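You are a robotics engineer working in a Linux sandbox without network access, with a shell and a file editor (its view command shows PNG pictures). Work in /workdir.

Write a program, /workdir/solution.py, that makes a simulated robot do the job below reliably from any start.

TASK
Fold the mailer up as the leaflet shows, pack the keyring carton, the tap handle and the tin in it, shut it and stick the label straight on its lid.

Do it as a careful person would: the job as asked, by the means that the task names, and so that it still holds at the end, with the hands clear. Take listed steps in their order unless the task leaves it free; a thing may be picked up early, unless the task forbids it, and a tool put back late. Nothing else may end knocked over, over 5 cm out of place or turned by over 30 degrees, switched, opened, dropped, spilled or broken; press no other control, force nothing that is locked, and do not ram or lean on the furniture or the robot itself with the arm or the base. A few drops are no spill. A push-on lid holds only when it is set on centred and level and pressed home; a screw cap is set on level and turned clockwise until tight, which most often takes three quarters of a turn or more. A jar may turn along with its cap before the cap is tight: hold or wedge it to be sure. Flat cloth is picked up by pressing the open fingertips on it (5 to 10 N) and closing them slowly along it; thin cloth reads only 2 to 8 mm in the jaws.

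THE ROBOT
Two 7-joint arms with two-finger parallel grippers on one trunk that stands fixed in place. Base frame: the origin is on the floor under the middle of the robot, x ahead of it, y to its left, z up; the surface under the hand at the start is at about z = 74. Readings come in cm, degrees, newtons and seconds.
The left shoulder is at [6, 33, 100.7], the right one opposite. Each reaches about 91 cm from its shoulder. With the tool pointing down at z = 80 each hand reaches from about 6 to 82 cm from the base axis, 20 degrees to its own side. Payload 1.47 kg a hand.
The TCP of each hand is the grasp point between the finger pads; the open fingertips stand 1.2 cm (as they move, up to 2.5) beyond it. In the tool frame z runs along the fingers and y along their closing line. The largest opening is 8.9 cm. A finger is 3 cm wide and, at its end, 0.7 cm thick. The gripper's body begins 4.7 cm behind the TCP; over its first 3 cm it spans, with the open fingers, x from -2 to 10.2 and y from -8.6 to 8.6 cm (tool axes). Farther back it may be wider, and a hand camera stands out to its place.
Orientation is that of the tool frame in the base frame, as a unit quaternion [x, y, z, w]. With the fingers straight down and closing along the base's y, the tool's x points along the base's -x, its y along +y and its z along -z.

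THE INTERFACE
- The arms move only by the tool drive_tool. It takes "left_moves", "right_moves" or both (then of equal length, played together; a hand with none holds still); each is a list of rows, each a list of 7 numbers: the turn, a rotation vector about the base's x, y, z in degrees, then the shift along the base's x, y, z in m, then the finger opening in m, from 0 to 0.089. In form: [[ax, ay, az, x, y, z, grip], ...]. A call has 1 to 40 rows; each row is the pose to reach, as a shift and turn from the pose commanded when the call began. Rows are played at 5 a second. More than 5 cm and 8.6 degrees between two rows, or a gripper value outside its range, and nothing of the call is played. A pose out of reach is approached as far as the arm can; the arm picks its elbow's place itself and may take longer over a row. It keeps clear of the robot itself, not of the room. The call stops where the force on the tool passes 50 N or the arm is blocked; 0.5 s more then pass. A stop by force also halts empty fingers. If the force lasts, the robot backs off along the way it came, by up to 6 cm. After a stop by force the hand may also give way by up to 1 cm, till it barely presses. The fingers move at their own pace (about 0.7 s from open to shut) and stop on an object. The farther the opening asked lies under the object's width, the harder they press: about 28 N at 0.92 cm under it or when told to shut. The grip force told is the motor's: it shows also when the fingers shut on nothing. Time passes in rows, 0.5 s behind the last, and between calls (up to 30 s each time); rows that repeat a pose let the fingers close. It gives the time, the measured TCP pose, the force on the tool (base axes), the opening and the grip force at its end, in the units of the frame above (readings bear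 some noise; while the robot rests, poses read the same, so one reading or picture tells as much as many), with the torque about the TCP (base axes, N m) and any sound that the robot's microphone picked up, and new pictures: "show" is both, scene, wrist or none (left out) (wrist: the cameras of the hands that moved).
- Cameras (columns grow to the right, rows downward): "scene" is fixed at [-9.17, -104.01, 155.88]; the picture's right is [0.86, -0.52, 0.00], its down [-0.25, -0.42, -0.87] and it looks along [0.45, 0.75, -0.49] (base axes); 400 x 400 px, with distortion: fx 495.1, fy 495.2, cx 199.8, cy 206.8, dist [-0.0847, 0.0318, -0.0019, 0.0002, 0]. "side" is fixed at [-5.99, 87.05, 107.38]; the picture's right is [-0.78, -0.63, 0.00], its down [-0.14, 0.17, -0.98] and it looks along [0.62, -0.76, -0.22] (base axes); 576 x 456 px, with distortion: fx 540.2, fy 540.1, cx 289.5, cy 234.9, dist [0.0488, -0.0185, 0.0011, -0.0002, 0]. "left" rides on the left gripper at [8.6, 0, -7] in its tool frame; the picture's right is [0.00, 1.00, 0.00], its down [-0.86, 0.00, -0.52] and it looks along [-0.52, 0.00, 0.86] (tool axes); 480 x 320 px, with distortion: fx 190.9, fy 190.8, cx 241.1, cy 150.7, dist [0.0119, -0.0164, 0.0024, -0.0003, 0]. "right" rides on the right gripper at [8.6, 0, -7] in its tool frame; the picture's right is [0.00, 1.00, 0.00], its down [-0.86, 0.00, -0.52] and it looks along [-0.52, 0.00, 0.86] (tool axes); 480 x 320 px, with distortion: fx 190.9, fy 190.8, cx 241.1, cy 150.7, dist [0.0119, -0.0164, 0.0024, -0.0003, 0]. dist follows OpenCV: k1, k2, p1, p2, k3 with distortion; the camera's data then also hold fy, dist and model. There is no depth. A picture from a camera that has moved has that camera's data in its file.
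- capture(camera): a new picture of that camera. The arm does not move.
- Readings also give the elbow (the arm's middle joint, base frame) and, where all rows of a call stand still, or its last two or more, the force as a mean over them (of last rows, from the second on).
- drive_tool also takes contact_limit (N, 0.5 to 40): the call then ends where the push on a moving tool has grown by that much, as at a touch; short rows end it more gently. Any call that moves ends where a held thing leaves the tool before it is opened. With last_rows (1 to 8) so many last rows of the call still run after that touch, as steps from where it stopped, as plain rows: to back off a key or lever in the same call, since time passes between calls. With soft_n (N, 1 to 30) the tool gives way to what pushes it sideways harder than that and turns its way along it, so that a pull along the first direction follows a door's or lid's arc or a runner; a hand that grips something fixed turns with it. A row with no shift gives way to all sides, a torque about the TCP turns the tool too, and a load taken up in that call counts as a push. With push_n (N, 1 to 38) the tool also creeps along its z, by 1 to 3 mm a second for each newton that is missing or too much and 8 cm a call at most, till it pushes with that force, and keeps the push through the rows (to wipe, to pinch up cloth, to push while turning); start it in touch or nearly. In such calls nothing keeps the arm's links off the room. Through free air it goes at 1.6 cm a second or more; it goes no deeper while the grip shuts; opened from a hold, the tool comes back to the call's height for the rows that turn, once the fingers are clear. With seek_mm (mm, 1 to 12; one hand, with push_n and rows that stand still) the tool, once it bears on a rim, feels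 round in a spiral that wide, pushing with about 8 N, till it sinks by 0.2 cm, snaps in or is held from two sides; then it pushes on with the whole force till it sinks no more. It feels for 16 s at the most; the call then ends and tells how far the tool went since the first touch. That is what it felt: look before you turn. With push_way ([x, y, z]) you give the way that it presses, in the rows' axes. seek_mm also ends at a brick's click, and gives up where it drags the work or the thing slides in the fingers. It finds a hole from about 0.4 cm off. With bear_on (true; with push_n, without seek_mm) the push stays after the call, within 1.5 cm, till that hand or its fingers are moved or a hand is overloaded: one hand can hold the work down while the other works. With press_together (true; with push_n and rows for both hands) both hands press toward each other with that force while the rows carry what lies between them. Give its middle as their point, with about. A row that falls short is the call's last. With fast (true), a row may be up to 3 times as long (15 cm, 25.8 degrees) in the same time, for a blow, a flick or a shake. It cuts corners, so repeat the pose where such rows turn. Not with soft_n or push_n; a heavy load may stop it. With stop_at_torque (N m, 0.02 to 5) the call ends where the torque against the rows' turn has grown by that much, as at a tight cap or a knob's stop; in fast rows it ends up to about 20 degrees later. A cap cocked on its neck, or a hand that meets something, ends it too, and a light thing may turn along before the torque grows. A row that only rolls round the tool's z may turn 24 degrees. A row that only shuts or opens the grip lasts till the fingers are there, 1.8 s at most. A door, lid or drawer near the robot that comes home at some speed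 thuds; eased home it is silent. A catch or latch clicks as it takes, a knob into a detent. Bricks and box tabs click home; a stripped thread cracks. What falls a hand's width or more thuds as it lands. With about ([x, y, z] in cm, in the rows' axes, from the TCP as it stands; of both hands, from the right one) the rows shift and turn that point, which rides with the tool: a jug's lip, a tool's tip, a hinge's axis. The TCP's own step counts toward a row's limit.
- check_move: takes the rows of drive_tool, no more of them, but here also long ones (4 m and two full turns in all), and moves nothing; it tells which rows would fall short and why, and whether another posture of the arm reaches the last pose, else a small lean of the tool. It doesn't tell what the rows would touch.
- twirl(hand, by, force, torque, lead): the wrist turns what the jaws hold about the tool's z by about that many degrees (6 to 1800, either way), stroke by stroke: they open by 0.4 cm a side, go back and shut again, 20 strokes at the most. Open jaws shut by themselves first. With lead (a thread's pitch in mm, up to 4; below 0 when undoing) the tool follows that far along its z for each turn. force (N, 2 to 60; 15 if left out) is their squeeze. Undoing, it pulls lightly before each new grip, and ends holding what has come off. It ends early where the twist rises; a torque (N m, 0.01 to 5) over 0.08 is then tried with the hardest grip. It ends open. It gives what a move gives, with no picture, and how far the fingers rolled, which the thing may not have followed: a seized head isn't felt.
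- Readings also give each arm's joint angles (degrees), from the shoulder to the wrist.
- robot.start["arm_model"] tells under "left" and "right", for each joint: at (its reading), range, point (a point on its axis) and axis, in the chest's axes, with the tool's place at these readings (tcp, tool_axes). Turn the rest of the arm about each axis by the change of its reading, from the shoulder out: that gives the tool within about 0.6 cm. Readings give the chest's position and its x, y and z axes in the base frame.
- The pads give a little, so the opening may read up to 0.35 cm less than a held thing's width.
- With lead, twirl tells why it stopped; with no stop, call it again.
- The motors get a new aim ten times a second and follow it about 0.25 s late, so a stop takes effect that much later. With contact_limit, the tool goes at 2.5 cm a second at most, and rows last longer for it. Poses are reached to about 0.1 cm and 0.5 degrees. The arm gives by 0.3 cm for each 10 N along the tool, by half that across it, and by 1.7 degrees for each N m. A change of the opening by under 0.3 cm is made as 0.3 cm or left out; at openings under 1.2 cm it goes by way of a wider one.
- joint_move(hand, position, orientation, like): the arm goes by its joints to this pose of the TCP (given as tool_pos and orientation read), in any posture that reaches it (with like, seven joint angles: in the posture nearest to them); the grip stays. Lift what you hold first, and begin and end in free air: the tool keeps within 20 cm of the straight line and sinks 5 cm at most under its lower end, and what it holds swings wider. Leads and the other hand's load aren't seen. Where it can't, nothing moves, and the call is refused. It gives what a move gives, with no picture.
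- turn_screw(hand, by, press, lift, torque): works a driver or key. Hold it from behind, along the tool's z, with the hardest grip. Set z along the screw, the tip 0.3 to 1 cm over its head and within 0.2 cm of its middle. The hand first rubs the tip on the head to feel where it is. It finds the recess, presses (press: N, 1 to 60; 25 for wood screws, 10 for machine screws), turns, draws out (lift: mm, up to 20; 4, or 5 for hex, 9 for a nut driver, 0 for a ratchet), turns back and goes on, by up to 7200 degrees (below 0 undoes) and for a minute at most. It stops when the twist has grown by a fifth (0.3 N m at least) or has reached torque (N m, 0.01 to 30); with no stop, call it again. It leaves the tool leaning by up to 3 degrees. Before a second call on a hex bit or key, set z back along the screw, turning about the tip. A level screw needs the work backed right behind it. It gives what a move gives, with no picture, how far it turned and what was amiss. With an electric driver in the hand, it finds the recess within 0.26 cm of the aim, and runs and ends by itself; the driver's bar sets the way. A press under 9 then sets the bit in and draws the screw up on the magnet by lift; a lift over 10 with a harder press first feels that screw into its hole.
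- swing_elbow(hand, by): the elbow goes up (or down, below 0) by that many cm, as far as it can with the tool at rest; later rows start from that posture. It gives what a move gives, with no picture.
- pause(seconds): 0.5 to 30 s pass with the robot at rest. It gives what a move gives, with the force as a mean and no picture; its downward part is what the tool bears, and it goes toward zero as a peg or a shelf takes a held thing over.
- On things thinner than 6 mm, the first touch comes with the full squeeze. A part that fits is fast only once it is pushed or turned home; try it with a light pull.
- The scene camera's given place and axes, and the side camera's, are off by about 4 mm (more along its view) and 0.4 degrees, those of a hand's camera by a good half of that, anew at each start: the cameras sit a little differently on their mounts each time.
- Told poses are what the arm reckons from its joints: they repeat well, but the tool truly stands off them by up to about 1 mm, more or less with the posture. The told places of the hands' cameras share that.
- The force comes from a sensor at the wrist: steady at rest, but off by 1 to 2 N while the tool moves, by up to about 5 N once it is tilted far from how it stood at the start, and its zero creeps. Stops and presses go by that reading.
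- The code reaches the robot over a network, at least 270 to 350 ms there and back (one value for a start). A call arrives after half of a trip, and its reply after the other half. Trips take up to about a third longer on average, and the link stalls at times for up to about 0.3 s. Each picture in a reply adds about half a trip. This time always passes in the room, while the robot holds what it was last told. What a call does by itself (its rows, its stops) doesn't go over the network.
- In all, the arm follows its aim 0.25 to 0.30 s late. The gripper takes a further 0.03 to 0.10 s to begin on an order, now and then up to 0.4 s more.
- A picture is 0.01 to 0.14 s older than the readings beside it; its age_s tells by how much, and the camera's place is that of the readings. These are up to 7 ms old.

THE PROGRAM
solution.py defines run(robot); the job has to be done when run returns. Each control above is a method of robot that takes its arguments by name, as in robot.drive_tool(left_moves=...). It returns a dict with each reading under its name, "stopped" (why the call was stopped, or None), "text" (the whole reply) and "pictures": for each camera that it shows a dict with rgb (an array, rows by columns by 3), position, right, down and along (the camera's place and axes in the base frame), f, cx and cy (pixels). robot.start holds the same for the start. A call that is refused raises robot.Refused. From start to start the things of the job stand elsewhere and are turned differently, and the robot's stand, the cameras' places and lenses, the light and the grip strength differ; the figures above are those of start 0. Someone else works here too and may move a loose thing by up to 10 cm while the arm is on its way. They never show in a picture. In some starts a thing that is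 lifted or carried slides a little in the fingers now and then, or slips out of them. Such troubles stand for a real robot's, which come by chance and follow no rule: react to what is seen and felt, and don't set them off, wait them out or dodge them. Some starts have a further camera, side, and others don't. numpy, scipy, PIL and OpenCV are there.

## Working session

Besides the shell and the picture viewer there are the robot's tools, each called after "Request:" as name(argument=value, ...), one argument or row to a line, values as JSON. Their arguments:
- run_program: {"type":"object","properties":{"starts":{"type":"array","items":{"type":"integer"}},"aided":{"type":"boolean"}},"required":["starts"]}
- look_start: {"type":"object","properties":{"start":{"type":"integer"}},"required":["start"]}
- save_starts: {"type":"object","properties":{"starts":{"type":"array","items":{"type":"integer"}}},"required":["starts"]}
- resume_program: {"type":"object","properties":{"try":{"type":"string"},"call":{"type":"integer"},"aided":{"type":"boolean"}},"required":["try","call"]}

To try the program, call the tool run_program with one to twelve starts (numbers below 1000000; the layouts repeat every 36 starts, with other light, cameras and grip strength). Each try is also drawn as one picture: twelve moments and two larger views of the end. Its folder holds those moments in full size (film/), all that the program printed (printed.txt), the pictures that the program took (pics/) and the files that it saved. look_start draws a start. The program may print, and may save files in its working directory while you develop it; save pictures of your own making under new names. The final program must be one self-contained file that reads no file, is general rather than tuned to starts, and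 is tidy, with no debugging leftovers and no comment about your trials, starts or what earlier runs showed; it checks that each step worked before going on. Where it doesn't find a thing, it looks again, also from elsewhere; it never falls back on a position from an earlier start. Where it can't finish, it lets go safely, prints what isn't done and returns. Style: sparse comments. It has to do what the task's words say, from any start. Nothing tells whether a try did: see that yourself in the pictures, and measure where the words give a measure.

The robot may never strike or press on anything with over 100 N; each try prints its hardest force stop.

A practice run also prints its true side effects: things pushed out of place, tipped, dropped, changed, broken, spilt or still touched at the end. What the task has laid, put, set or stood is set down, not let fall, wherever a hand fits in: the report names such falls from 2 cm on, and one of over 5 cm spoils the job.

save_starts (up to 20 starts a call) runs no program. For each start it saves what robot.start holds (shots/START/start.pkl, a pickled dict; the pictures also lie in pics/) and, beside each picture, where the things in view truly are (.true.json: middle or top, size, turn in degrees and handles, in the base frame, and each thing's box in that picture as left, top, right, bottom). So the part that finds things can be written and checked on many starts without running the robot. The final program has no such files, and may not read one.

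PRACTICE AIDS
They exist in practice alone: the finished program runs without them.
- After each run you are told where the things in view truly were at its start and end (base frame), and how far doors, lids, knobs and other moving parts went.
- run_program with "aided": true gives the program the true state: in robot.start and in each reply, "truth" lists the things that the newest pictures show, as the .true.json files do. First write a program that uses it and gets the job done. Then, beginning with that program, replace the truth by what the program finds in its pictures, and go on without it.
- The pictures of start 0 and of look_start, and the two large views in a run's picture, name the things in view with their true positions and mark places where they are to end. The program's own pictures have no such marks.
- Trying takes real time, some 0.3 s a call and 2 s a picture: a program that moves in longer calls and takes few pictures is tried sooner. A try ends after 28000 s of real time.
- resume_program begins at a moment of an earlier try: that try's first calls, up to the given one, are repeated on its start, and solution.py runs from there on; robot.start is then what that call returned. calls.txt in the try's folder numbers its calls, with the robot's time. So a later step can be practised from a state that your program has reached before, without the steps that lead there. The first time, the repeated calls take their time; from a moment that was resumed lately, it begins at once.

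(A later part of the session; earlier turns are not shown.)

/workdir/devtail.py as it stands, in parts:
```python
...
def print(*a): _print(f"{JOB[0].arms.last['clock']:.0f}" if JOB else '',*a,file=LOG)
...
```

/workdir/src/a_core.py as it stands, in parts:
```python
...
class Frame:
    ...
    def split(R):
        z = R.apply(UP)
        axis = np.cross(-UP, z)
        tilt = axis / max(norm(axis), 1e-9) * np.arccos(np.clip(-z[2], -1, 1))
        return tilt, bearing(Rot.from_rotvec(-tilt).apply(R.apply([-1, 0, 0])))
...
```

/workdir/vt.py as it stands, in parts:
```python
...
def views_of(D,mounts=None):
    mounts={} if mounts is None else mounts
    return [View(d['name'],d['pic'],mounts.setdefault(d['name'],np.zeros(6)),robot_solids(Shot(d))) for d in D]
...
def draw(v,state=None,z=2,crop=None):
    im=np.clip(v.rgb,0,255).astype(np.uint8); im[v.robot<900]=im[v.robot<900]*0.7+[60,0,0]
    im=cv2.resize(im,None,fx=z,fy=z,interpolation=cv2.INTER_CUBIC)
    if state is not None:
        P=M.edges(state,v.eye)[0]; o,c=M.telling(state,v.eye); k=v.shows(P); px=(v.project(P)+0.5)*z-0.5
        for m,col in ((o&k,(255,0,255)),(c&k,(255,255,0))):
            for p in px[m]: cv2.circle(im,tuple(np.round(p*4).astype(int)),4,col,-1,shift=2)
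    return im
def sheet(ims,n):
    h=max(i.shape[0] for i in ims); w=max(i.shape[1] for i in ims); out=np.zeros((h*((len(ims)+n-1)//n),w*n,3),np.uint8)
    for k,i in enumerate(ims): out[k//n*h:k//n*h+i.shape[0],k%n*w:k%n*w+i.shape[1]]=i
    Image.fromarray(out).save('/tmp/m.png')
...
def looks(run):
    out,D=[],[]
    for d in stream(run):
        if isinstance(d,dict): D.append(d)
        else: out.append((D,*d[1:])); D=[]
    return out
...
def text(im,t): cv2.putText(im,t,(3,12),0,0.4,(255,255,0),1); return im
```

```bash
cd /workdir && cat src/g_job.py; cat devtail.py; cat vt.py; cat ed.py; cat lg.sh; cat build.py
```

```text
from f_layout import *


def tip_of(pose): return pose[0] + pose[1].apply([0, 0, tip_length(pose[2])])
def turned(pose, like): return Frame((0, 0), 0, 0).tip(tip_of(pose), like[1], like[2])


def overhead(s, point, h=20):
    """A pose from which the hand's camera sees the point, past the fingers."""
    away = point[:2] - SHOULDER[s]
    return backed(Frame(point, bearing(away) / 2, point[2]).tip([0, 0, 0], tool(s, 0, 90, ramp(norm(away), 52, 78, 0, 32))), h)


class Job:
    def __init__(self, robot):
        self.arms = Arms(robot)
        self.eyes = Eyes(self.arms)
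        self.state, self.items, self.label, self.edge = None, {}, None, None
        self.holds, self.folding = dict.fromkeys(HAND), False

    @property
    def box(self): return Box(self.state)

    # Moving

    def home(self, s):
        if self.folding:
            return Frame(self.state[:2], np.clip(wrap(self.state[2]), -25, 25)).tip([-7, 18 * s, 22], tool(s, 30, 90))
        return np.array([52, 26 * s, TABLE + 38]), tool(s, 38, 90), 0

    def travel(self, s, way):
        x, y, _ = self.arms.cmd[s][0]
        self.arms.prepare(s, way, np.array([np.clip(x, 35, 50), s * max(s * y, 24), TABLE + 36]))

    def ready(self, s, B, *stages):
        """Turns the hand where it stands, in a posture that suits the stages."""
        way = rehearse(self.arms, B, s, stages)
        first = turned(self.arms.cmd[s], way[0])
        self.travel(s, [first, *between(first, way[0]), *way])
        return way[0]

    def begin(self, s, B, *stages):
        self.arms.go(s, [self.ready(s, B, *stages)])

    def go_home(self, s):
        self.travel(s, [self.home(s)])

    def finish(self, s):
        self.arms.go(s, away_from(self.arms.cmd[s]))
        self.go_home(s)

    def work(self, s, *stages, frame=None):
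        B = frame or self.box
        self.begin(s, B, *stages)
        for stage in stages:
            stage(self.arms, B, s)
        self.finish(s)

    def hold(self, s, stage):
        B = self.box
        if self.holds[s]:
            held, at = self.holds[s]
            if held is stage and norm(at.o - B.o) < 0.7 and abs(at.yaw - B.yaw) < 4:
                return
            self.let_go(s)
        self.begin(s, B, stage)
        stage(self.arms, B, s)
        self.holds[s] = stage, B

    def let_go(self, s):
        A, self.holds[s] = self.arms, None
        if norm(tip_of(A.cmd[s]) - tip_of(self.home(s))) > 6 and A.cmd[s][0][2] < TABLE + 30:
            if A.cmd[s][2] < A.opening(s) - 0.1:
                A.go(s, [A.shifted(s, 0, min(A.opening(s) + 2.5, 8.9))], dwell=2)
            A.go(s, [A.shifted(s, 1.5 * UP), *away_from(A.shifted(s, 1.5 * UP))])
        self.go_home(s)

    def free_hands(self):
        self.arms.loaded = False
        for s in sorted(HAND, key=lambda s: bool(self.holds[s])):
            for _ in range(3):
                try:
                    self.let_go(s)
                    break
                except Trouble as trouble:
                    print(f'Drawing back: {trouble}')

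    def attempt(self, action, *arguments):
        try:
            action(*arguments)
            return True
        except (Trouble, self.arms.robot.Refused) as trouble:
            print(f'Trouble: {trouble}')
            self.free_hands()
            return False

    # Looking

    def survey(self):
        A, E = self.arms, self.eyes
        for x, y in ((52, 24), (42, 36), (60, 20)):
            for s in sorted(HAND, key=lambda s: s * A.cmd[s][0][1]):
                self.travel(s, [(np.array([x, y * s, TABLE + 38]), tool(s, 0, 90), 0)])
            views = [E.take(name) for name in HAND.values()]
            for s in HAND:
                self.go_home(s)
            views += [E.take(name) for name in HAND.values()]
            self.state, self.edge = E.find_blank([E.take('scene')] + views), E.table_edge(views)
            if self.state is not None:
                break
        else:
            raise Unfinished("the mailer wasn't found")
        table = Plan((self.edge, -65), (55, 130), 0.4)
        near = Plan((self.edge, -60), (42, 70), 0.4)
        score, self.label = max((E.find_label(view, near, self.edge) for view in views[1::2]), key=lambda found: found[0])
        if score < 0.9:
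            self.seek_label()
        for item in ITEMS:
            score, F = max((E.find_item(item, view, table, self.edge, self.state) for view in views[::2]), key=lambda found: found[0])
            self.items[item] = F
            if score < 0.45:
                self.seek(item)
        known = [placed(outline, self.box) for outline in BLANK] + [placed(item.outline, F) for item, F in self.items.items()]
        return Layout(A, self.edge, self.label, E.find_leaflet(views[0], ROOM, known))

    def lookouts(self, s, last, z):
        """Looks from over the place where a thing was last, then from elsewhere: yields each view with the area to search."""
        places = [(x, y * s, z) for y in (30, 45, 12) for x in (self.edge + 12, self.edge + 30)]
        for k, place in enumerate(([last.o] if last else []) + places):
            near = last and not k
            self.travel(s, [overhead(s, np.array(place), 20 if near else 30)])
            yield self.eyes.take(HAND[s]), around(np.array(place), 15 if near else 24, 0.25 if near else 0.35)

    def seek(self, item):
        for _ in range(2):
            for k, (view, plan) in enumerate(self.lookouts(1, self.items[item], TABLE)):
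                score, F = self.eyes.find_item(item, view, plan, self.edge, self.state)
                if score > 0.45:
                    close = k == 0 and norm(F.o - self.items[item].o) < 6
                    self.items[item], found = self.eyes.fit_item(item, view, F)
                    if close:
                        return self.items[item]
                    break
        raise Unfinished(f"the {item.name} wasn't found")

    def seek_label(self):
        for _ in range(2):
            last = self.label
            for k, (view, plan) in enumerate(self.lookouts(-1, last, LABEL_Z)):
                score, F = self.eyes.find_label(view, plan, self.edge)
                if score > 0.9:
                    self.label, found = self.eyes.fit_label(view, F)
                    if last and k == 0 and norm(F.o - last.o) < 6:
                        return self.label
                    break
        raise Unfinished("the label wasn't found")

    def look(self, expected=None):
        views = [self.eyes.take(name) for name in HAND.values()]
        self.state = self.eyes.track(views, self.state, expected or {})

    # Making room

    def slide(self, poses, z, spots):
        """Takes a thing through the poses (x, y, yaw) by pressing on it; spots tells where, for each hand."""
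        lengths = np.cumsum(np.r_[0, norm(np.diff(poses, axis=0) * [1, 1, 0.25]) + 1e-6])
        marks = np.linspace(0, lengths[-1], int(lengths[-1] / 1.4) + 3)
        poses = np.stack([np.interp(marks, lengths, part) for part in poses.T], 1)
        paths = {s: np.c_[carried([spot], poses)[:, 0], np.full(len(poses), z)] for s, spot in spots.items()}
        for s in paths:
            self.begin(s, paths[s], lambda A, path, s: slide(A, {s: path}))
        slide(self.arms, paths)

    def drag(self, item, spot):
        F = self.items[item]
        self.slide(np.array([[*F.o[:2], 0], [*spot, 0]]), TABLE + item.thick, {1: (0, 0)})
        self.items[item] = Frame(spot, F.yaw)
        self.arms.go(1, [backed(self.arms.cmd[1], 14)])

    def shove(self, route):
        """Slides the blank along the route, as far as one stroke goes."""
        stroke = route[np.abs(route[:, 2] - route[0, 2]) <= 70]
        across = ray(90 - (stroke[0, 2] + stroke[-1, 2]) / 2)
        self.slide(stroke, TABLE + CARD, {s: 10 * s * across for s in HAND})
        self.state[:3] = *carried([(-PIVOT, 0)], stroke[-1])[0], stroke[-1, 2]
        for s in HAND:
            self.finish(s)

    def make_room(self):
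        layout = self.survey()
        (goal, lead), drags = layout.work_place(self.state[:3], self.items), 0
        for k in range(16):
            route = layout.route(self.state[:3], goal, self.items)
            drag = layout.next_drag(self.state[:3], goal, lead, route, self.items) if drags < 7 else None
            if drag:
                drags += 1
                self.attempt(self.drag, *drag)
                self.seek(drag[0])
            elif norm((route[-1] - route[0]) * [1, 1, 0.28]) > ramp(k - drags, 2, 8, 1.2, 4):
                self.go_home(1)
                self.attempt(self.shove, route)
                self.find_blank()
            else:
                self.state[2] = wrap(self.state[2])
                return lead
        raise Unfinished("the mailer couldn't be brought within reach")

    def find_blank(self):
        state = self.eyes.find_blank([self.eyes.take(name) for name in HAND.values()])
        if state is None:
            self.survey()
        else:
            self.state = state

    # Folding

    def held_work(self, s, holder, *stages):
        if self.holds[s]:
            self.let_go(s)
        self.hold(-s, holder)
        self.work(s, *stages)

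    def bend(self, s, holder, stage, crease, usual, enough, besides=None):
        """Works on a crease until it rests at a large enough angle."""
        for _ in range(4):
            self.attempt(self.held_work, s, holder, stage)
            self.look({crease: usual, **(besides or {})})
            if self.box.angles[crease] >= enough:
                return
        if self.box.angles[crease] < 0.8 * enough:
            raise Unfinished(f"the crease {crease} doesn't stay bent")

    def side(self, s):
        shut = {('outer', s): 90, ('top', s): 90, ('inner', s): 90, 'front': 90, 'back': 90, ('front ear', s): 90, ('back ear', s): 90}
        for _ in range(4):
            self.arms.heard = ''
            self.attempt(self.held_work, s, hold_front, raise_side, close_side, seat_side)
            self.look(shut)
            if 'click' in self.arms.heard:
                return
        raise Unfinished(f"the {HAND[s]} side wall doesn't lock")

    def fold_tray(self, lead):
        self.folding = True
        for s in HAND:
            self.go_home(s)
        self.find_blank()
        self.bend(lead, hold_base, lift_front, 'front', 29, 20)
        self.bend(lead, hold_base, lift_back, 'back', 35, 22)
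        self.bend(lead, hold_side, fold_back, 'back', 92, 80, {('back ear', s): -29 for s in HAND})
        for s in (lead, -lead):
            self.bend(s, hold_side, fold_back_ear, ('back ear', s), 90, 78, {'back': 76})
        self.bend(-lead, hold_side, square_back, 'back', 90, 82)
        self.bend(-lead, hold_side, fold_front, 'front', 73, 60)
        for s in (-lead, lead):
            self.bend(s, hold_front, fold_front_ear, ('front ear', s), 95, 80)
            self.side(s)
        self.free_hands()

    # Packing

    def carry_in(self, item, floor):
        A, B, F = self.arms, self.box, self.items[item]
        turns = [wrap(F.yaw + a - B.yaw - item.turn) for a in (0, 180)] if item.period else [0, 30, -30, 60, -60, 90]
        others = np.array([G.o for other, G in self.items.items() if other is not item]).reshape(-1, 3)

        def stages(F): return lambda A, _, s: pick_up(A, F, s, item), partial(bring, item=item, F=F), partial(stow, item=item, floor=floor)

        def merit(F):
            near = min([9, *(norm(others - F.at([0, v, 0])).min(initial=9) for v in (-4, 4))])
            return min(A.room(1, rehearse(A, B, 1, stages(F))), 12) - 0.02 * abs(F.yaw - B.yaw - item.turn) + near
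        F = max((Frame(F.o, B.yaw + item.turn + turn) for turn in turns), key=merit)
        self.begin(1, B, *stages(F))
        try:
            pick_up(A, F, 1, item)
            bring(A, B, 1, item, F)
            stow(A, B, 1, item, floor, self.slid(item))
        except Trouble:
            if A.loaded and A.opening(1) > item.width - 0.6 and abs(B.local(A.cmd[1][0])[1]) > 14:
                put_back(A, F, 1, item)
            raise
        self.finish(1)

    def slid(self, item):
        """How far the held item lies off the fingers' middle, along u and v."""
        B, view = self.box, self.eyes.take('left')
        held = Frame(B.at([0, 28, 0]), B.yaw + item.turn)
        yaws = (held.yaw, held.yaw + 180)
        _, F = self.eyes.find_item(item, view, around(held.o, 9, 0.2), self.edge, self.state, 2.5, yaws)
        along = held.local(self.eyes.fit_item(item, view, F)[0].o)[0]
        if abs(along) > 1.2:
            raise Trouble(f'the {item.name} lies off centre in the fingers')
        return along * ray(item.turn)

    def pack(self):
        floor = CARD
        for item in ITEMS:
            for _ in range(5):
                self.seek(item)
                if self.attempt(self.carry_in, item, floor):
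                    break
            else:
                raise Unfinished(f"the {item.name} couldn't be packed")
            floor += item.thick
            del self.items[item]
            self.look()

    # Shutting

    def room_for(self, s, *stages, frame=None):
        return min(self.arms.room(s, rehearse(self.arms, frame or self.box, s, stages)), 10)

    def close_lid(self, s):
        A, B = self.arms, self.box
        self.begin(-s, B, back_up, catch_lid, press_lid)
        back_up(A, B, -s)
        self.begin(s, B, tuck_flap, leave_flap)
        tuck_flap(A, B, s)
        catch_lid(A, B, -s)
        leave_flap(A, B, s)
        press_lid(A, B, -s)
        for hand in (s, -s):
            self.finish(hand)

    def shut(self):
        for s in HAND:
            self.bend(s, hold_wall, fold_wing, ('wing', s), 96, 84)
        self.bend(max((-1, 1), key=lambda s: self.room_for(s, fold_flap)), hold_wall, fold_flap, 'flap', 44, 30)
        self.free_hands()
        for _ in range(3):
            self.look()
            s = max((-1, 1), key=lambda s: min(self.room_for(s, tuck_flap, leave_flap), self.room_for(-s, back_up, catch_lid, press_lid)))
            self.attempt(self.close_lid, s)
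            self.look({'lid': 91, 'flap': 90})
            if self.box.angles['lid'] > 85:
                return
        raise Unfinished("the lid doesn't stay shut")

    # Labelling

    def label_place(self, turn=0):
        B = Frame(self.state[:2], self.state[2] + turn)
        return Frame(B.at([0.2, -1.9, 0]), B.yaw, TABLE + 7)

    def label_stages(self, swing):
        return lambda A, _, s: peel_label(A, self.label, s, swing), partial(lay_label, swing=swing), partial(leave_label, swing=swing)

    def label_grasp(self):
        """The swing of the hand about the label's corner, and the turn of the box, with which the arm can do it."""
        best = -np.inf, 0, 0
        for turn in (0, 20, 40, 60):
            for swing in (30, 15, 45, 0, 60, 75, 88):
                room = self.room_for(-1, *self.label_stages(swing), frame=self.label_place(turn))
                best = max(best, (room, swing, turn), key=lambda choice: choice[0])
                if room >= 7:
                    return swing, turn
        return best[1:]

    def turn_box(self, turn):
        self.slide(self.state[:3] + np.linspace(0, [0, 0, turn], 13), TABLE + 7, {s: (0, 7.5 * s) for s in HAND})
        self.state[2] += turn
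        for s in HAND:
            self.finish(s)

    def stick_label(self, swing):
        A, F = self.arms, self.label_place()
        stages = self.label_stages(swing)
        pin = self.ready(1, F, pin_label)
        self.begin(-1, F, *stages)
        for stage in stages[:2]:
            stage(A, F, -1)
        A.go(1, [pin])
        pin_label(A, F, 1)
        stages[2](A, F, -1)
        self.finish(-1)
        self.let_go(1)

    def put_label(self):
        for _ in range(3):
            self.seek_label()
            for _ in range(3):
                swing, turn = self.label_grasp()
                if not turn:
                    break
                self.go_home(-1)
                self.attempt(self.turn_box, turn)
                self.look()
            self.attempt(self.stick_label, swing)
            self.look()
            if self.label_on_lid():
                self.attempt(lambda: self.work(-1, smooth_label, frame=self.label_place()))
                return
        raise Unfinished("the label isn't on the lid")

    def label_on_lid(self):
        goal = self.label_place()
        F, found = self.eyes.fit_label(self.eyes.take('right'), goal, (2, 1.5, 1, 0.6, 0.3, 0.3))
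        return found > 0.4


def run(robot):
    job = Job(robot)
    steps = [('folding the mailer', lambda: job.fold_tray(job.make_room())), ('packing', job.pack),
             ('shutting the lid', job.shut), ('labelling', job.put_label)]
    for k, (_, step) in enumerate(steps):
        try:
            step()
        except (Unfinished, Trouble, robot.Refused) as reason:
            job.free_hands()
            print(f"Stopped, because {reason}. Not done: {', '.join(name for name, _ in steps[k:])}.")
            return
    print('The mailer is packed, shut and labelled.')
import pickle, sys, traceback, time
_print=print
LOG=open('log.txt','a',buffering=1); SHOTS=[]; T={}; JOB=[]
def print(*a): _print(f"{JOB[0].arms.last['clock']:.0f}" if JOB else '',*a,file=LOG)
def shout(*a): print(*a); _print(*a)
NAMES={'front':'front wall','back':'back wall','lid':'lid','flap':'tuck flap'}
for _s in HAND:
    for _k,_n in (('outer','outer wall'),('top','wall top'),('inner','inner wall'),('front ear','front ear'),('back ear','back ear'),('wing','lid wing')): NAMES[_k,_s]=f'{HAND[_s]} {_n}'
def short(c): return ''.join(w[0] for w in NAMES[c].split()).upper()
def truth_of(r):
    t=r.get('truth') or []
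    if isinstance(t,dict): t=t.get('things',t)
    return {x['name']:x for x in t}
def _take(self,name):
    A=self.arms; r=A.robot.capture(camera=name); pic=r['pictures'][name]; T.update(truth_of(r))
    d=dict(name=name,pic=pic,truth=truth_of(r),q={s:A.joints(s) for s in HAND},pose={s:(A.pose(s)[0],A.pose(s)[1].as_quat(),A.opening(s)) for s in HAND},
           tag=' '.join(f.name for f in traceback.extract_stack()[-3:-1]),clock=A.last['clock'],state=None if JOB[0].state is None else JOB[0].state.copy())
    SHOTS.append(d)
    with open('shots.pkl','ab') as f: pickle.dump(d,f)
    return View(name,pic,self.mounts.setdefault(name,np.zeros(6)),robot_solids(A))
Eyes.take=_take
def true_state(state):
    st=state.copy(); known=[]
    for k,c in enumerate(CREASES):
        if 'mailer '+NAMES[c] in T: st[3+k]=T['mailer '+NAMES[c]]['now']; known.append(c)
    l,r,m=T.get('mailer left outer wall'),T.get('mailer right outer wall'),T.get('mailer')
    if l and r:
        a,b=np.array(l['pivot'][:2]),np.array(r['pivot'][:2]); st[:2]=(a+b)/2; st[2]+=wrap(bearing(a-b)-90-st[2])
    elif m: st[:2]=m['centre'][:2]; st[2]+=wrap(m['yaw']+90-st[2],180)
    if l or r or m: known.append('pose')
    return st,known
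def note(*a):
    with open('shots.pkl','ab') as f: pickle.dump(a,f)
def _look(self,expected=None):
    T.clear(); expected=expected or {}; before=self.state.copy(); n=len(SHOTS); t0=time.process_time()
    if DEV.get('look','1')=='1':
        for name in ['left','right']: self.eyes.take(name)
        for c,a in expected.items(): self.state[3+CREASES.index(c)]=a
    else: LOOK(self,expected)
    t0=time.process_time()-t0
    if T or DEV.get('pics'):
        for name in self.eyes.fixed:
            if name not in [d['name'] for d in SHOTS[n:]]: self.eyes.take(name)
    st,known=true_state(self.state); note('look',before,expected,st,known,self.state.copy())
    if DEV.get('look','1')=='1': self.state=st
    out=[f'{short(c)}={self.state[3+k]:.0f}'+('?' if c not in known and T else f'({st[3+k]:.0f})' if abs(st[3+k]-self.state[3+k])>4 else '') for k,c in enumerate(CREASES) if c in expected or abs(st[3+k]-before[3+k])>4 or abs(st[3+k]-self.state[3+k])>8]
    e=self.state[:3]-st[:3]
    print('LOOK @%.1f,%.1f,%.0f'%tuple(self.state[:3]),*(['err %.1f,%.1f,%.1f'%tuple(e)] if norm(e*[1,1,.2])>.15 else []),*(['tilt',T['mailer']['tilt']] if T.get('mailer',{}).get('tilt') else []),*out,*([f'cpu{t0:.0f}'] if t0>4 else []))
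LOOK=Job.look; Job.look=_look
def watch(cls,name,after):
    f=getattr(cls,name)
    def g(self,*a,**k):
        r=f(self,*a,**k); o=after(self,r,*a,**k); return r if o is None else o
    setattr(cls,name,g)
def off(F,name,period,add=0):
    t=T.get(name)
    return f"off {F.o[0]-t['centre'][0]:.1f},{F.o[1]-t['centre'][1]:.1f},{wrap(F.yaw-t['yaw']-add,period or 1):.0f}" if t and F else ''
def _item(self,r,item,*a,**k):
    print(' ',sys._getframe(1).f_locals['f'].__name__,item.name,*(f'{x:.2f}' if not isinstance(x,Frame) else '@%.1f,%.1f,%.0f %s'%(*x.o[:2],x.yaw,off(x,item.name,item.period)) for x in r))
    t=T.get(item.name)
    if t and DEV.get('items','1')=='1':
        F=[x for x in r if isinstance(x,Frame)][0]; G=Frame(t['centre'],t['yaw'],F.o[2])
        return (G,1) if r[0] is F else (1,G)
watch(Eyes,'find_item',_item); watch(Eyes,'fit_item',_item)
def _label(self,r,*a,**k): print('  label',*(f'{x:.2f}' if not isinstance(x,Frame) else '@%.1f,%.1f,%.0f %s'%(*x.o[:2],x.yaw,off(x,'label',180,90)) for x in r if x is not None))
watch(Eyes,'find_label',_label); watch(Eyes,'fit_label',_label)
FB=Job.find_blank
def _fb(self): T.clear(); FB(self)
Job.find_blank=_fb
def _blank(self,r,*a):
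    print('BLANK',None if r is None else np.round(r[:3],1).tolist(),*([] if r is None or not T else ['err',np.round(r[:3]-true_state(r)[0][:3],1).tolist()]))
watch(Eyes,'find_blank',_blank)
watch(Layout,'work_place',lambda self,r,*a: print('GOAL',r[0].tolist(),r[1],'edge',self.edge))
watch(Layout,'next_drag',lambda self,r,*a: r and print('DRAG',r[0].name,r[1].tolist()))
watch(Job,'label_grasp',lambda self,r: print('GRASP',r))
GO=Arms.go; TRACE=[]
def _go(self,s,way,*a,**k):
    f=sys._getframe(1); who=f.f_code.co_name; heard=self.heard
    if who in ('pry','press'): who=f.f_back.f_code.co_name
    try: return GO(self,s,way,*a,**k)
    finally:
        if who in STAGES:
            F=(JOB[0].box.R.inv().apply(self.force(s)) if JOB[0].state is not None else self.force(s))
            if not TRACE or TRACE[0]!=(who,s): flush(); TRACE.append((who,s))
            TRACE.append(','.join(f'{v:.0f}' for v in F).replace('-0','0')+('*' if self.heard!=heard else '')+(f'g{self.opening(s):.1f}' if abs(self.opening(s)-self.cmd[s][2])>0.25 else ''))
            if DEV.get('snap') and who in DEV['snap'].split(','):
                for name in JOB[0].eyes.fixed[:1]+[HAND[-s]]:
                    keep=dict(T); T.clear(); JOB[0].eyes.take(name); st,known=true_state(JOB[0].state); T.clear(); T.update(keep)
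                    TRACE.append('['+' '.join(f'{short(c)}{st[3+k]:.0f}' for k,c in enumerate(CREASES) if c in known and abs(st[3+k]-JOB[0].state[3+k])>4)+']')
        else: flush()
def flush():
    if TRACE: print(' ',TRACE[0][0],'LR'[TRACE[0][1]<0],*TRACE[1:]); TRACE.clear()
Arms.go=_go
STAGES={n for n,f in list(globals().items()) if callable(f) and getattr(f,'__code__',None) and f.__code__.co_varnames[:1]==('A',)}
class Spy:
    def __init__(self,robot): self.r=robot; self.start=robot.start; self.Refused=robot.Refused
    def __getattr__(self,n): return getattr(self.r,n)
    def joint_move(self,**k):
        try: r=self.r.joint_move(**k); print('  joint_move',k['hand'],r['stopped'] or ''); return r
        except self.Refused as e: print('  joint_move refused',str(e)[:100]); raise
    def drive_tool(self,**k):
        r=self.r.drive_tool(**k)
        if r['stopped'] and 'as much as was asked' not in r['stopped']: flush(); print('  STOP',r['stopped'][:150])
        for l in r['text'].split('\n'):
            if 'out of reach' in l: flush(); print('  SHORT',l[:150],{h:r[h+'_joint angles'] for h in HAND.values() if h+'_moves' in k})
        return r
INIT=Job.__init__
def _init(self,robot): INIT(self,robot); JOB.append(self)
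Job.__init__=_init
RUN=run
def run(robot):
    if 'arm_model' not in robot.start: robot.start['arm_model']=pickle.load(open('/workdir/shots/0/start.pkl','rb'))['arm_model']
    try:
        if 'resume' in DEV: exec(open('/workdir/'+DEV['resume']).read(),globals(),{'robot':Spy(robot)})
        else: RUN(Spy(robot))
    except Exception: print(traceback.format_exc())
    flush(); LOG.close(); _print(open('log.txt').read().strip().split('\n')[-1][:200])
import sys,pickle,time,json,glob
sys.path.insert(0,'/workdir/src')
from d_eyes import *
from b_arms import *
from PIL import Image
np.set_printoptions(precision=2,suppress=True,linewidth=170)
ST0=pickle.load(open('/workdir/shots/0/start.pkl','rb'))
class Shot(Arms):
    def __init__(A,d):
        A.d=d; A.chains={s:Chain(s,ST0['arm_model'][HAND[s]],ST0['chest position']) for s in HAND}
    def pose(A,s): return A.d['pose'][s][0],Rot.from_quat(A.d['pose'][s][1])
    def opening(A,s): return A.d['pose'][s][2]
    def joints(A,s): return np.reshape(A.d['q'][s],(1,7))
def views_of(D,mounts=None):
    mounts={} if mounts is None else mounts
    return [View(d['name'],d['pic'],mounts.setdefault(d['name'],np.zeros(6)),robot_solids(Shot(d))) for d in D]
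def start_shots(s):
    r=pickle.load(open(f'/workdir/shots/{s}/start.pkl','rb'))
    return [dict(name=n,pic=p,q={s:r[h+'_joint angles'] for s,h in HAND.items()},pose={s:(np.array(r[h+'_tool_pos']),r[h+'_orientation'],r[h+'_opening']) for s,h in HAND.items()}) for n,p in r['pictures'].items()]
M=Mailer()
def draw(v,state=None,z=2,crop=None):
    im=np.clip(v.rgb,0,255).astype(np.uint8); im[v.robot<900]=im[v.robot<900]*0.7+[60,0,0]
    im=cv2.resize(im,None,fx=z,fy=z,interpolation=cv2.INTER_CUBIC)
    if state is not None:
        P=M.edges(state,v.eye)[0]; o,c=M.telling(state,v.eye); k=v.shows(P); px=(v.project(P)+0.5)*z-0.5
        for m,col in ((o&k,(255,0,255)),(c&k,(255,255,0))):
            for p in px[m]: cv2.circle(im,tuple(np.round(p*4).astype(int)),4,col,-1,shift=2)
    return im
def sheet(ims,n):
    h=max(i.shape[0] for i in ims); w=max(i.shape[1] for i in ims); out=np.zeros((h*((len(ims)+n-1)//n),w*n,3),np.uint8)
    for k,i in enumerate(ims): out[k//n*h:k//n*h+i.shape[0],k%n*w:k%n*w+i.shape[1]]=i
    Image.fromarray(out).save('/tmp/m.png')
def stream(run):
    f=open(f'/workdir/runs/{run}/shots.pkl','rb'); out=[]
    while True:
        try: out.append(pickle.load(f))
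        except EOFError: return out
def looks(run):
    out,D=[],[]
    for d in stream(run):
        if isinstance(d,dict): D.append(d)
        else: out.append((D,*d[1:])); D=[]
    return out
def zoom(v,centre,size=22,px=320,state=None):
    c=v.project(np.array([centre],float))[0]; r=size*v.focal[0]/max(((centre-v.eye)@v.axes[2]),5); z=px/(2*r)
    A=np.array([[z,0,px/2-z*c[0]],[0,z,px/2-z*c[1]]]); im=cv2.warpAffine(np.clip(v.rgb*1.25,0,255).astype(np.uint8),A,(px,px),flags=cv2.INTER_CUBIC)
    if state is not None:
        P=M.edges(state,v.eye)[0]; o,k=M.telling(state,v.eye); s=v.shows(P); p=v.project(P)*z+A[:,2]
        for m,col in ((o&s,(255,0,255)),(k&s,(255,255,0))):
            for q in p[m]: cv2.circle(im,tuple(np.round(q*4).astype(int)),3,col,-1,shift=2)
    return im
def text(im,t): cv2.putText(im,t,(3,12),0,0.4,(255,255,0),1); return im
def sub(f,a,b,n=1):
    f=f if '.' in f else __import__('glob').glob(f'/workdir/src/{f}_*.py')[0]
    t=open(f).read(); assert t.count(a)>=1,('missing',a[:70]); assert n==0 or t.count(a)==n,('count',t.count(a),a[:70]); open(f,'w').write(t.replace(a,b))
def redef(f,name,new):
    import re
    f=f if '.' in f else __import__('glob').glob(f'/workdir/src/{f}_*.py')[0]
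    t=open(f).read(); ind=re.match(r' *',new.lstrip('\n')).group(0)
    m=list(re.finditer(rf'^{ind}def {name}\(',t,re.M)); assert len(m)>=1,name; a=m[0].start()
    e=re.search(rf'\n+(?= {{0,{len(ind)}}}\S)|\n*\Z',t[a+5:]); b=a+5+e.start()
    open(f,'w').write(t[:a]+new.strip('\n')+t[b:])
#!/bin/bash
# lg.sh RUN START [from to]: log without the item lines and joint moves
grep -v "find_item\|fit_item\|joint_move \(left\|right\) $" runs/$1_start$2/log.txt | awk -v a=${3:-0} -v b=${4:-99999} '($1+0>=a && $1+0<=b)' | sed 's/; the commanded pose.*//; s/(the readings are.*//; s/\[\] //g; s/ \[\]//g' | cut -c1-${W:-260}
import sys,glob,re
parts=[re.sub(r'^from [a-z]_\w+ import \*\n','',open(f).read(),flags=re.M).strip('\n') for f in sorted(glob.glob('/workdir/src/[a-z]_*.py'))]
text='\n\n\n'.join(parts)+'\n'
if len(sys.argv)>1: text+='\n\n'+f'DEV={dict(a.split("=") for a in sys.argv[2:])!r}\n'+open('/workdir/devtail.py').read()
open('/workdir/solution.py','w').write(text); compile(text,'solution.py','exec'); print(len(text.split('\n')),'lines')
```

```bash
cd /workdir && W=200 ./lg.sh 049 1
```

```text
11 BLANK [46.4, -10.4, 0.7] err [-0.1, 0.1, 0.7]
11   label 1.24 @62.0,-32.4,-24 off -0.3,0.1,2
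11   label 0.82 @62.4,-32.4,0 off 0.1,0.1,26
11 GOAL [41.0, -4.5, -5.0] 1 edge 30.75
11 DRAG tin [41.5, 30.0]
32   slide L 0,0,0 -2,0,7 -2,0,8 0,0,0
54   slide L 0,-1,0 -2,1,5 -3,2,8
60   slide R -1,0,0 -2,-1,7 -4,-1,9
61   slide L 0,1,0
63   slide R 0,0,0
70 BLANK [42.8, -5.8, -1.7] err [-0.1, 0.1, 0.3]
93   slide L 0,0,0 -1,1,6 -2,1,8
99   slide R 0,0,0 -3,0,8 -3,-1,8
100   slide L 0,0,0
101   slide R 0,0,0
109 BLANK [41.6, -4.9, 356.3] err [-0.1, 0.1, 0.3]
115 BLANK [41.6, -4.9, 356.3] err [-0.1, 0.1, -0.0]
129   hold_base R 0,0,-1 -1,-3,14 -2,-6,24
150   lift_front L 0,0,0 0,0,0 -9,0,1 -8,-1,-1 -6,-3,-2 -8,-1,-1 -3,0,-1 0,0,1
154 LOOK @42.0,-4.8,357 FW=33
188   lift_back L 0,0,0 -2,1,4 6,1,2 5,2,0 4,3,0 5,2,0 1,1,1 0,-1,0
191 LOOK @42.0,-4.8,357 BW=26
213   hold_side R -1,0,0 -1,-1,17 -2,-2,27
244   fold_back L 0,0,2 1,1,23 0,0,1
247 LOOK @42.1,-4.7,357 BW=94 LBE=-29? RBE=-32
265   fold_back_ear L 0,0,0 -1,0,0 0,0,0
273 LOOK @42.3,-4.7,357 BW=77 LBE=90?
291   hold_side L 0,0,1 -3,1,19 -3,1,24
309   fold_back_ear R 1,0,0 -2,-1,2 0,-1,0
316 LOOK @42.5,-4.7,357 BW=73 RBE=90?
332   square_back R 3,-1,0 0,0,0
336 LOOK @42.3,-4.7,357 BW=92
355   fold_front R -1,0,3 1,0,0
358 LOOK @42.6,-4.7,358 FW=71
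377   hold_front L -1,1,3g0.3 -3,3,16g0.3
392   fold_front_ear R 0,0,0 [FW90] [FW90] 2,0,0 [FW90 RFE172] [FW90 RFE172] 1,0,-1 [FW90 RFE95] [FW90 RFE95]
395 LOOK @42.8,-4.7,358 FW=90 RFE=95
441   raise_side R 1,0,0 0,-1,6 -1,-4,6 1,-3,0 0,-5,0 0,-3,0 1,-2,0 [ROW19 RWT20 RIW14] [ROW19 RWT20 RIW14] 0,-3,2 [ROW17 RWT30 RIW14] [ROW17 RWT30 RIW14] -1,-1,1 [ROW47 RWT41 RIW10] [ROW47 RWT41 RIW1
456   close_side R 0,0,1 [ROW85 RWT82 RIW8] [ROW85 RWT82 RIW8] 0,1,1 [ROW90 RWT98 RIW45] [ROW90 RWT98 RIW45] -1,2,2g1.6 [ROW89 RWT74 RIW99 RFE89] [ROW90 RWT70 RIW110 RFE90] 0,0,0 [ROW90 RWT79 RIW100 R
461   seat_side R -11,-7,33* [ROW90 RWT94 RIW85 RFE91] [ROW90 RWT94 RIW85 RFE91] 0,0,0 [ROW90 RWT94 RIW85 RFE90] [ROW90 RWT94 RIW85 RFE90]
464 LOOK @42.8,-4.7,358 FW=90 BW=88 ROW=90? RWT=90? RIW=85 RFE=90 RBE=90?
482   hold_front R -1,0,0g0.3 -3,-2,14g0.3
497   fold_front_ear L 0,0,0 [RWT94] [RWT94] 2,0,0 [LFE168 RWT94] [LFE168 RWT94] 0,1,0 [LFE93 RWT94] [LFE93 RWT94]
500 LOOK @42.9,-6.1,358 LFE=93 RWT=94
513 Trouble: the front wall is not between the fingers
514   hold_front R -3,-1,12g2.8
520 LOOK @42.1,-6.0,357 FW=90? BW=90? LOW=90? LWT=90? LIW=90? LFE=93 LBE=86
528 Trouble: the front wall is not between the fingers
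529   hold_front R -4,2,9g3.2
534 LOOK @41.1,-5.8,356 FW=90? BW=90? LOW=90? LWT=90? LIW=90? LFE=93 LBE=86
542 Trouble: the front wall is not between the fingers
543   hold_front R -3,-2,10g2.8
549 LOOK @40.3,-5.7,355 FW=90? BW=90? LOW=90? LWT=90? LIW=0 LFE=92 LBE=86
560   hold_front R -2,0,9g0.3 -5,-3,24g0.3
604   raise_side L 1,0,-1 [LOW0 LWT-0] [LWT-0] -2,0,9 [LWT-0] [LWT-0] -2,8,9 [LOW0 LWT-0] [LOW-0 LWT-0] 0,6,0 [LOW0 LWT-0] [LOW0 LWT-0] 0,4,1 [LOW2 LWT2] [LOW2 LWT2] 1,3,1 [LOW2 LWT2] [LOW2 LWT2] 0,2,
620   close_side L -1,0,1 [LOW84 LWT83 LIW8] [LOW84 LWT82 LIW8] 0,3,5 [LWT99 LIW44] [LWT99 LIW44] 0,-3,2g1.8 [LWT78 LIW92] [LWT70 LIW107] 0,0,1 [LWT79 LIW100] [LWT80 LIW100]
624   seat_side L -6,6,29* [LWT94 LIW85] [LWT94 LIW85] 0,0,1 [LWT94 LIW85] [LWT94 LIW85]
627 LOOK @40.5,-5.8,354 FW=90 BW=90 LOW=90? LWT=90? LIW=85 LFE=90 LBE=90?
658   pick_up L 0,0,1 0,0,0 0,0,1g4.9 0,0,0g4.9
662   bring L 0,0,0g4.9
673   stow L 0,0,0g4.9 0,0,0g4.9 0,0,1g4.9 0,0,1 0,0,1
676 LOOK @40.5,-5.9,355 LWT=94
698   pick_up L 0,0,1 0,0,1 0,0,2g5.3 0,0,0g5.3
703   bring L -1,0,1g5.3
712   stow L 0,0,0g5.3 0,0,0g5.3 0,0,1g5.3 0,0,1 0,0,1
716 LOOK @40.5,-5.9,355
737   pick_up L 0,0,1 0,0,1 0,0,1g2.5 0,0,0g2.5
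742   bring L 0,0,0g2.5
750   stow L 0,0,0g2.5 0,0,0g2.5 0,0,2g2.5 0,0,1 0,0,1
752 LOOK @40.5,-5.9,355
766   hold_wall R -1,-1,1g1.0 -2,-3,11g1.0
786   fold_wing L 0,0,1 -1,0,1 -1,0,1
793 LOOK @40.6,-5.7,355 LLW=96?
813   hold_wall L 0,0,1g1.0 -3,3,11g1.0
830   fold_wing R 0,0,0 -3,-2,2 -2,-1,1
839 LOOK @40.8,-5.9,355 LLW=92 RLW=96?
863   fold_flap R -2,-1,1 -1,-1,8 -3,-1,2
868 LOOK @40.8,-5.9,355 TF=44
878 LOOK @40.8,-5.9,355 RLW=92
892   back_up L 0,0,0
907   tuck_flap R -1,0,1 0,0,0 0,-4,10
911   catch_lid L 3,1,-1 4,1,-2
914   leave_flap R 0,0,0
917   press_lid L 0,0,1 0,0,1
927 LOOK @32.2,-5.5,358 L=-1 TF=64
927 LOOK @32.2,-5.5,358
942   back_up L 0,0,1
956   tuck_flap R 0,0,0 0,0,0 -1,0,4
962   catch_lid L 4,2,-2 0,0,1*
966   leave_flap R 0,0,0
968   press_lid L 0,0,1 0,0,1
977 LOOK @29.9,5.0,322 tilt 108 L=91? TF=90?
982   label 1.36 @62.0,-32.4,-24 off -0.3,0.1,2
982   label @62.1,-32.4,-26 off -0.2,0.1,0 1.00
982 GRASP (30, 0)
1015   peel_label R -2,-3,2 -2,-4,5 -1,-2,2 -1,-2,1
1022   lay_label R -1,-3,2 -2,-3,2
1027   pin_label L -1,0,0 -1,0,1
1032   leave_label R -2,-3,2 -2,-3,2
1032   SHORT right hand out of reach, approached as far as the arm can: row 2 (row 2: the arm would meet the robot's body; short by 4.0 cm and 0.0 degrees) {'right': [-13.6, -6.9, 140.2, 146.5, 122.6,
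1034   joint_move refused it found no way there; nothing moved
1034   SHORT right hand out of reach, approached as far as the arm can: row 1 (row 1: the arm would meet the robot's body; short by 4.0 cm and 0.0 degrees) {'right': [-13.5, -7.0, 140.2, 146.5, 122.6,
1035   joint_move refused it found no way there; nothing moved
1035   SHORT right hand out of reach, approached as far as the arm can: row 1 (row 1: the arm would meet the robot's body; short by 4.0 cm and 0.0 degrees) {'right': [-13.5, -7.0, 140.2, 146.5, 122.6,
1037   joint_move refused it found no way there; nothing moved
1037   SHORT right hand out of reach, approached as far as the arm can: row 1 (row 1: the arm would meet the robot's body; short by 4.0 cm and 0.0 degrees) {'right': [-13.5, -7.0, 140.2, 146.5, 122.6,
1038   joint_move refused it found no way there; nothing moved
1050 LOOK @30.7,7.8,317 tilt 90
1050   label @30.0,6.8,318 off 13.0,13.0,-17 0.06
1054   joint_move refused it found no way there; nothing moved
1056   joint_move refused it found no way there; nothing moved
1057   joint_move refused it found no way there; nothing moved
1058   joint_move refused it found no way there; nothing moved
1058   SHORT right hand out of reach, approached as far as the arm can: row 7 (row 7: joint 6, 7 at its end (1 is at the shoulder); short by 3.3 cm and 3.0 degrees {'right': [-48.3, 68.8, 127.3, 118.3
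1064   joint_move refused it found no way there; nothing moved
1065   joint_move refused it found no way there; nothing moved
1067   joint_move refused it found no way there; nothing moved
1068   joint_move refused it found no way there; nothing moved
1071 Stopped, because the right arm fell short. Not done: labelling.
```

```bash
cd /workdir && cat > t7.py <<'E'
from vt import *
L=looks(sys.argv[1]); ims=[]
for k in map(int,sys.argv[2].split(',')):
    D,before,exp,true,known,used=L[k]
    D=[d for d in D if 'look' in d['tag']]
    for v in views_of([d for d in D if d['name'] in ('left','right')][-2:]):
        ims.append(text(draw(v,true if len(sys.argv)>3 else None,z=1),f'{k} {v.name} {list(exp)[:1]}'))
sheet(ims,4)
print(len(L))
E
python3 t7.py 049_start1 0,1,2,3,5,6,7,8
```

```text
25
```

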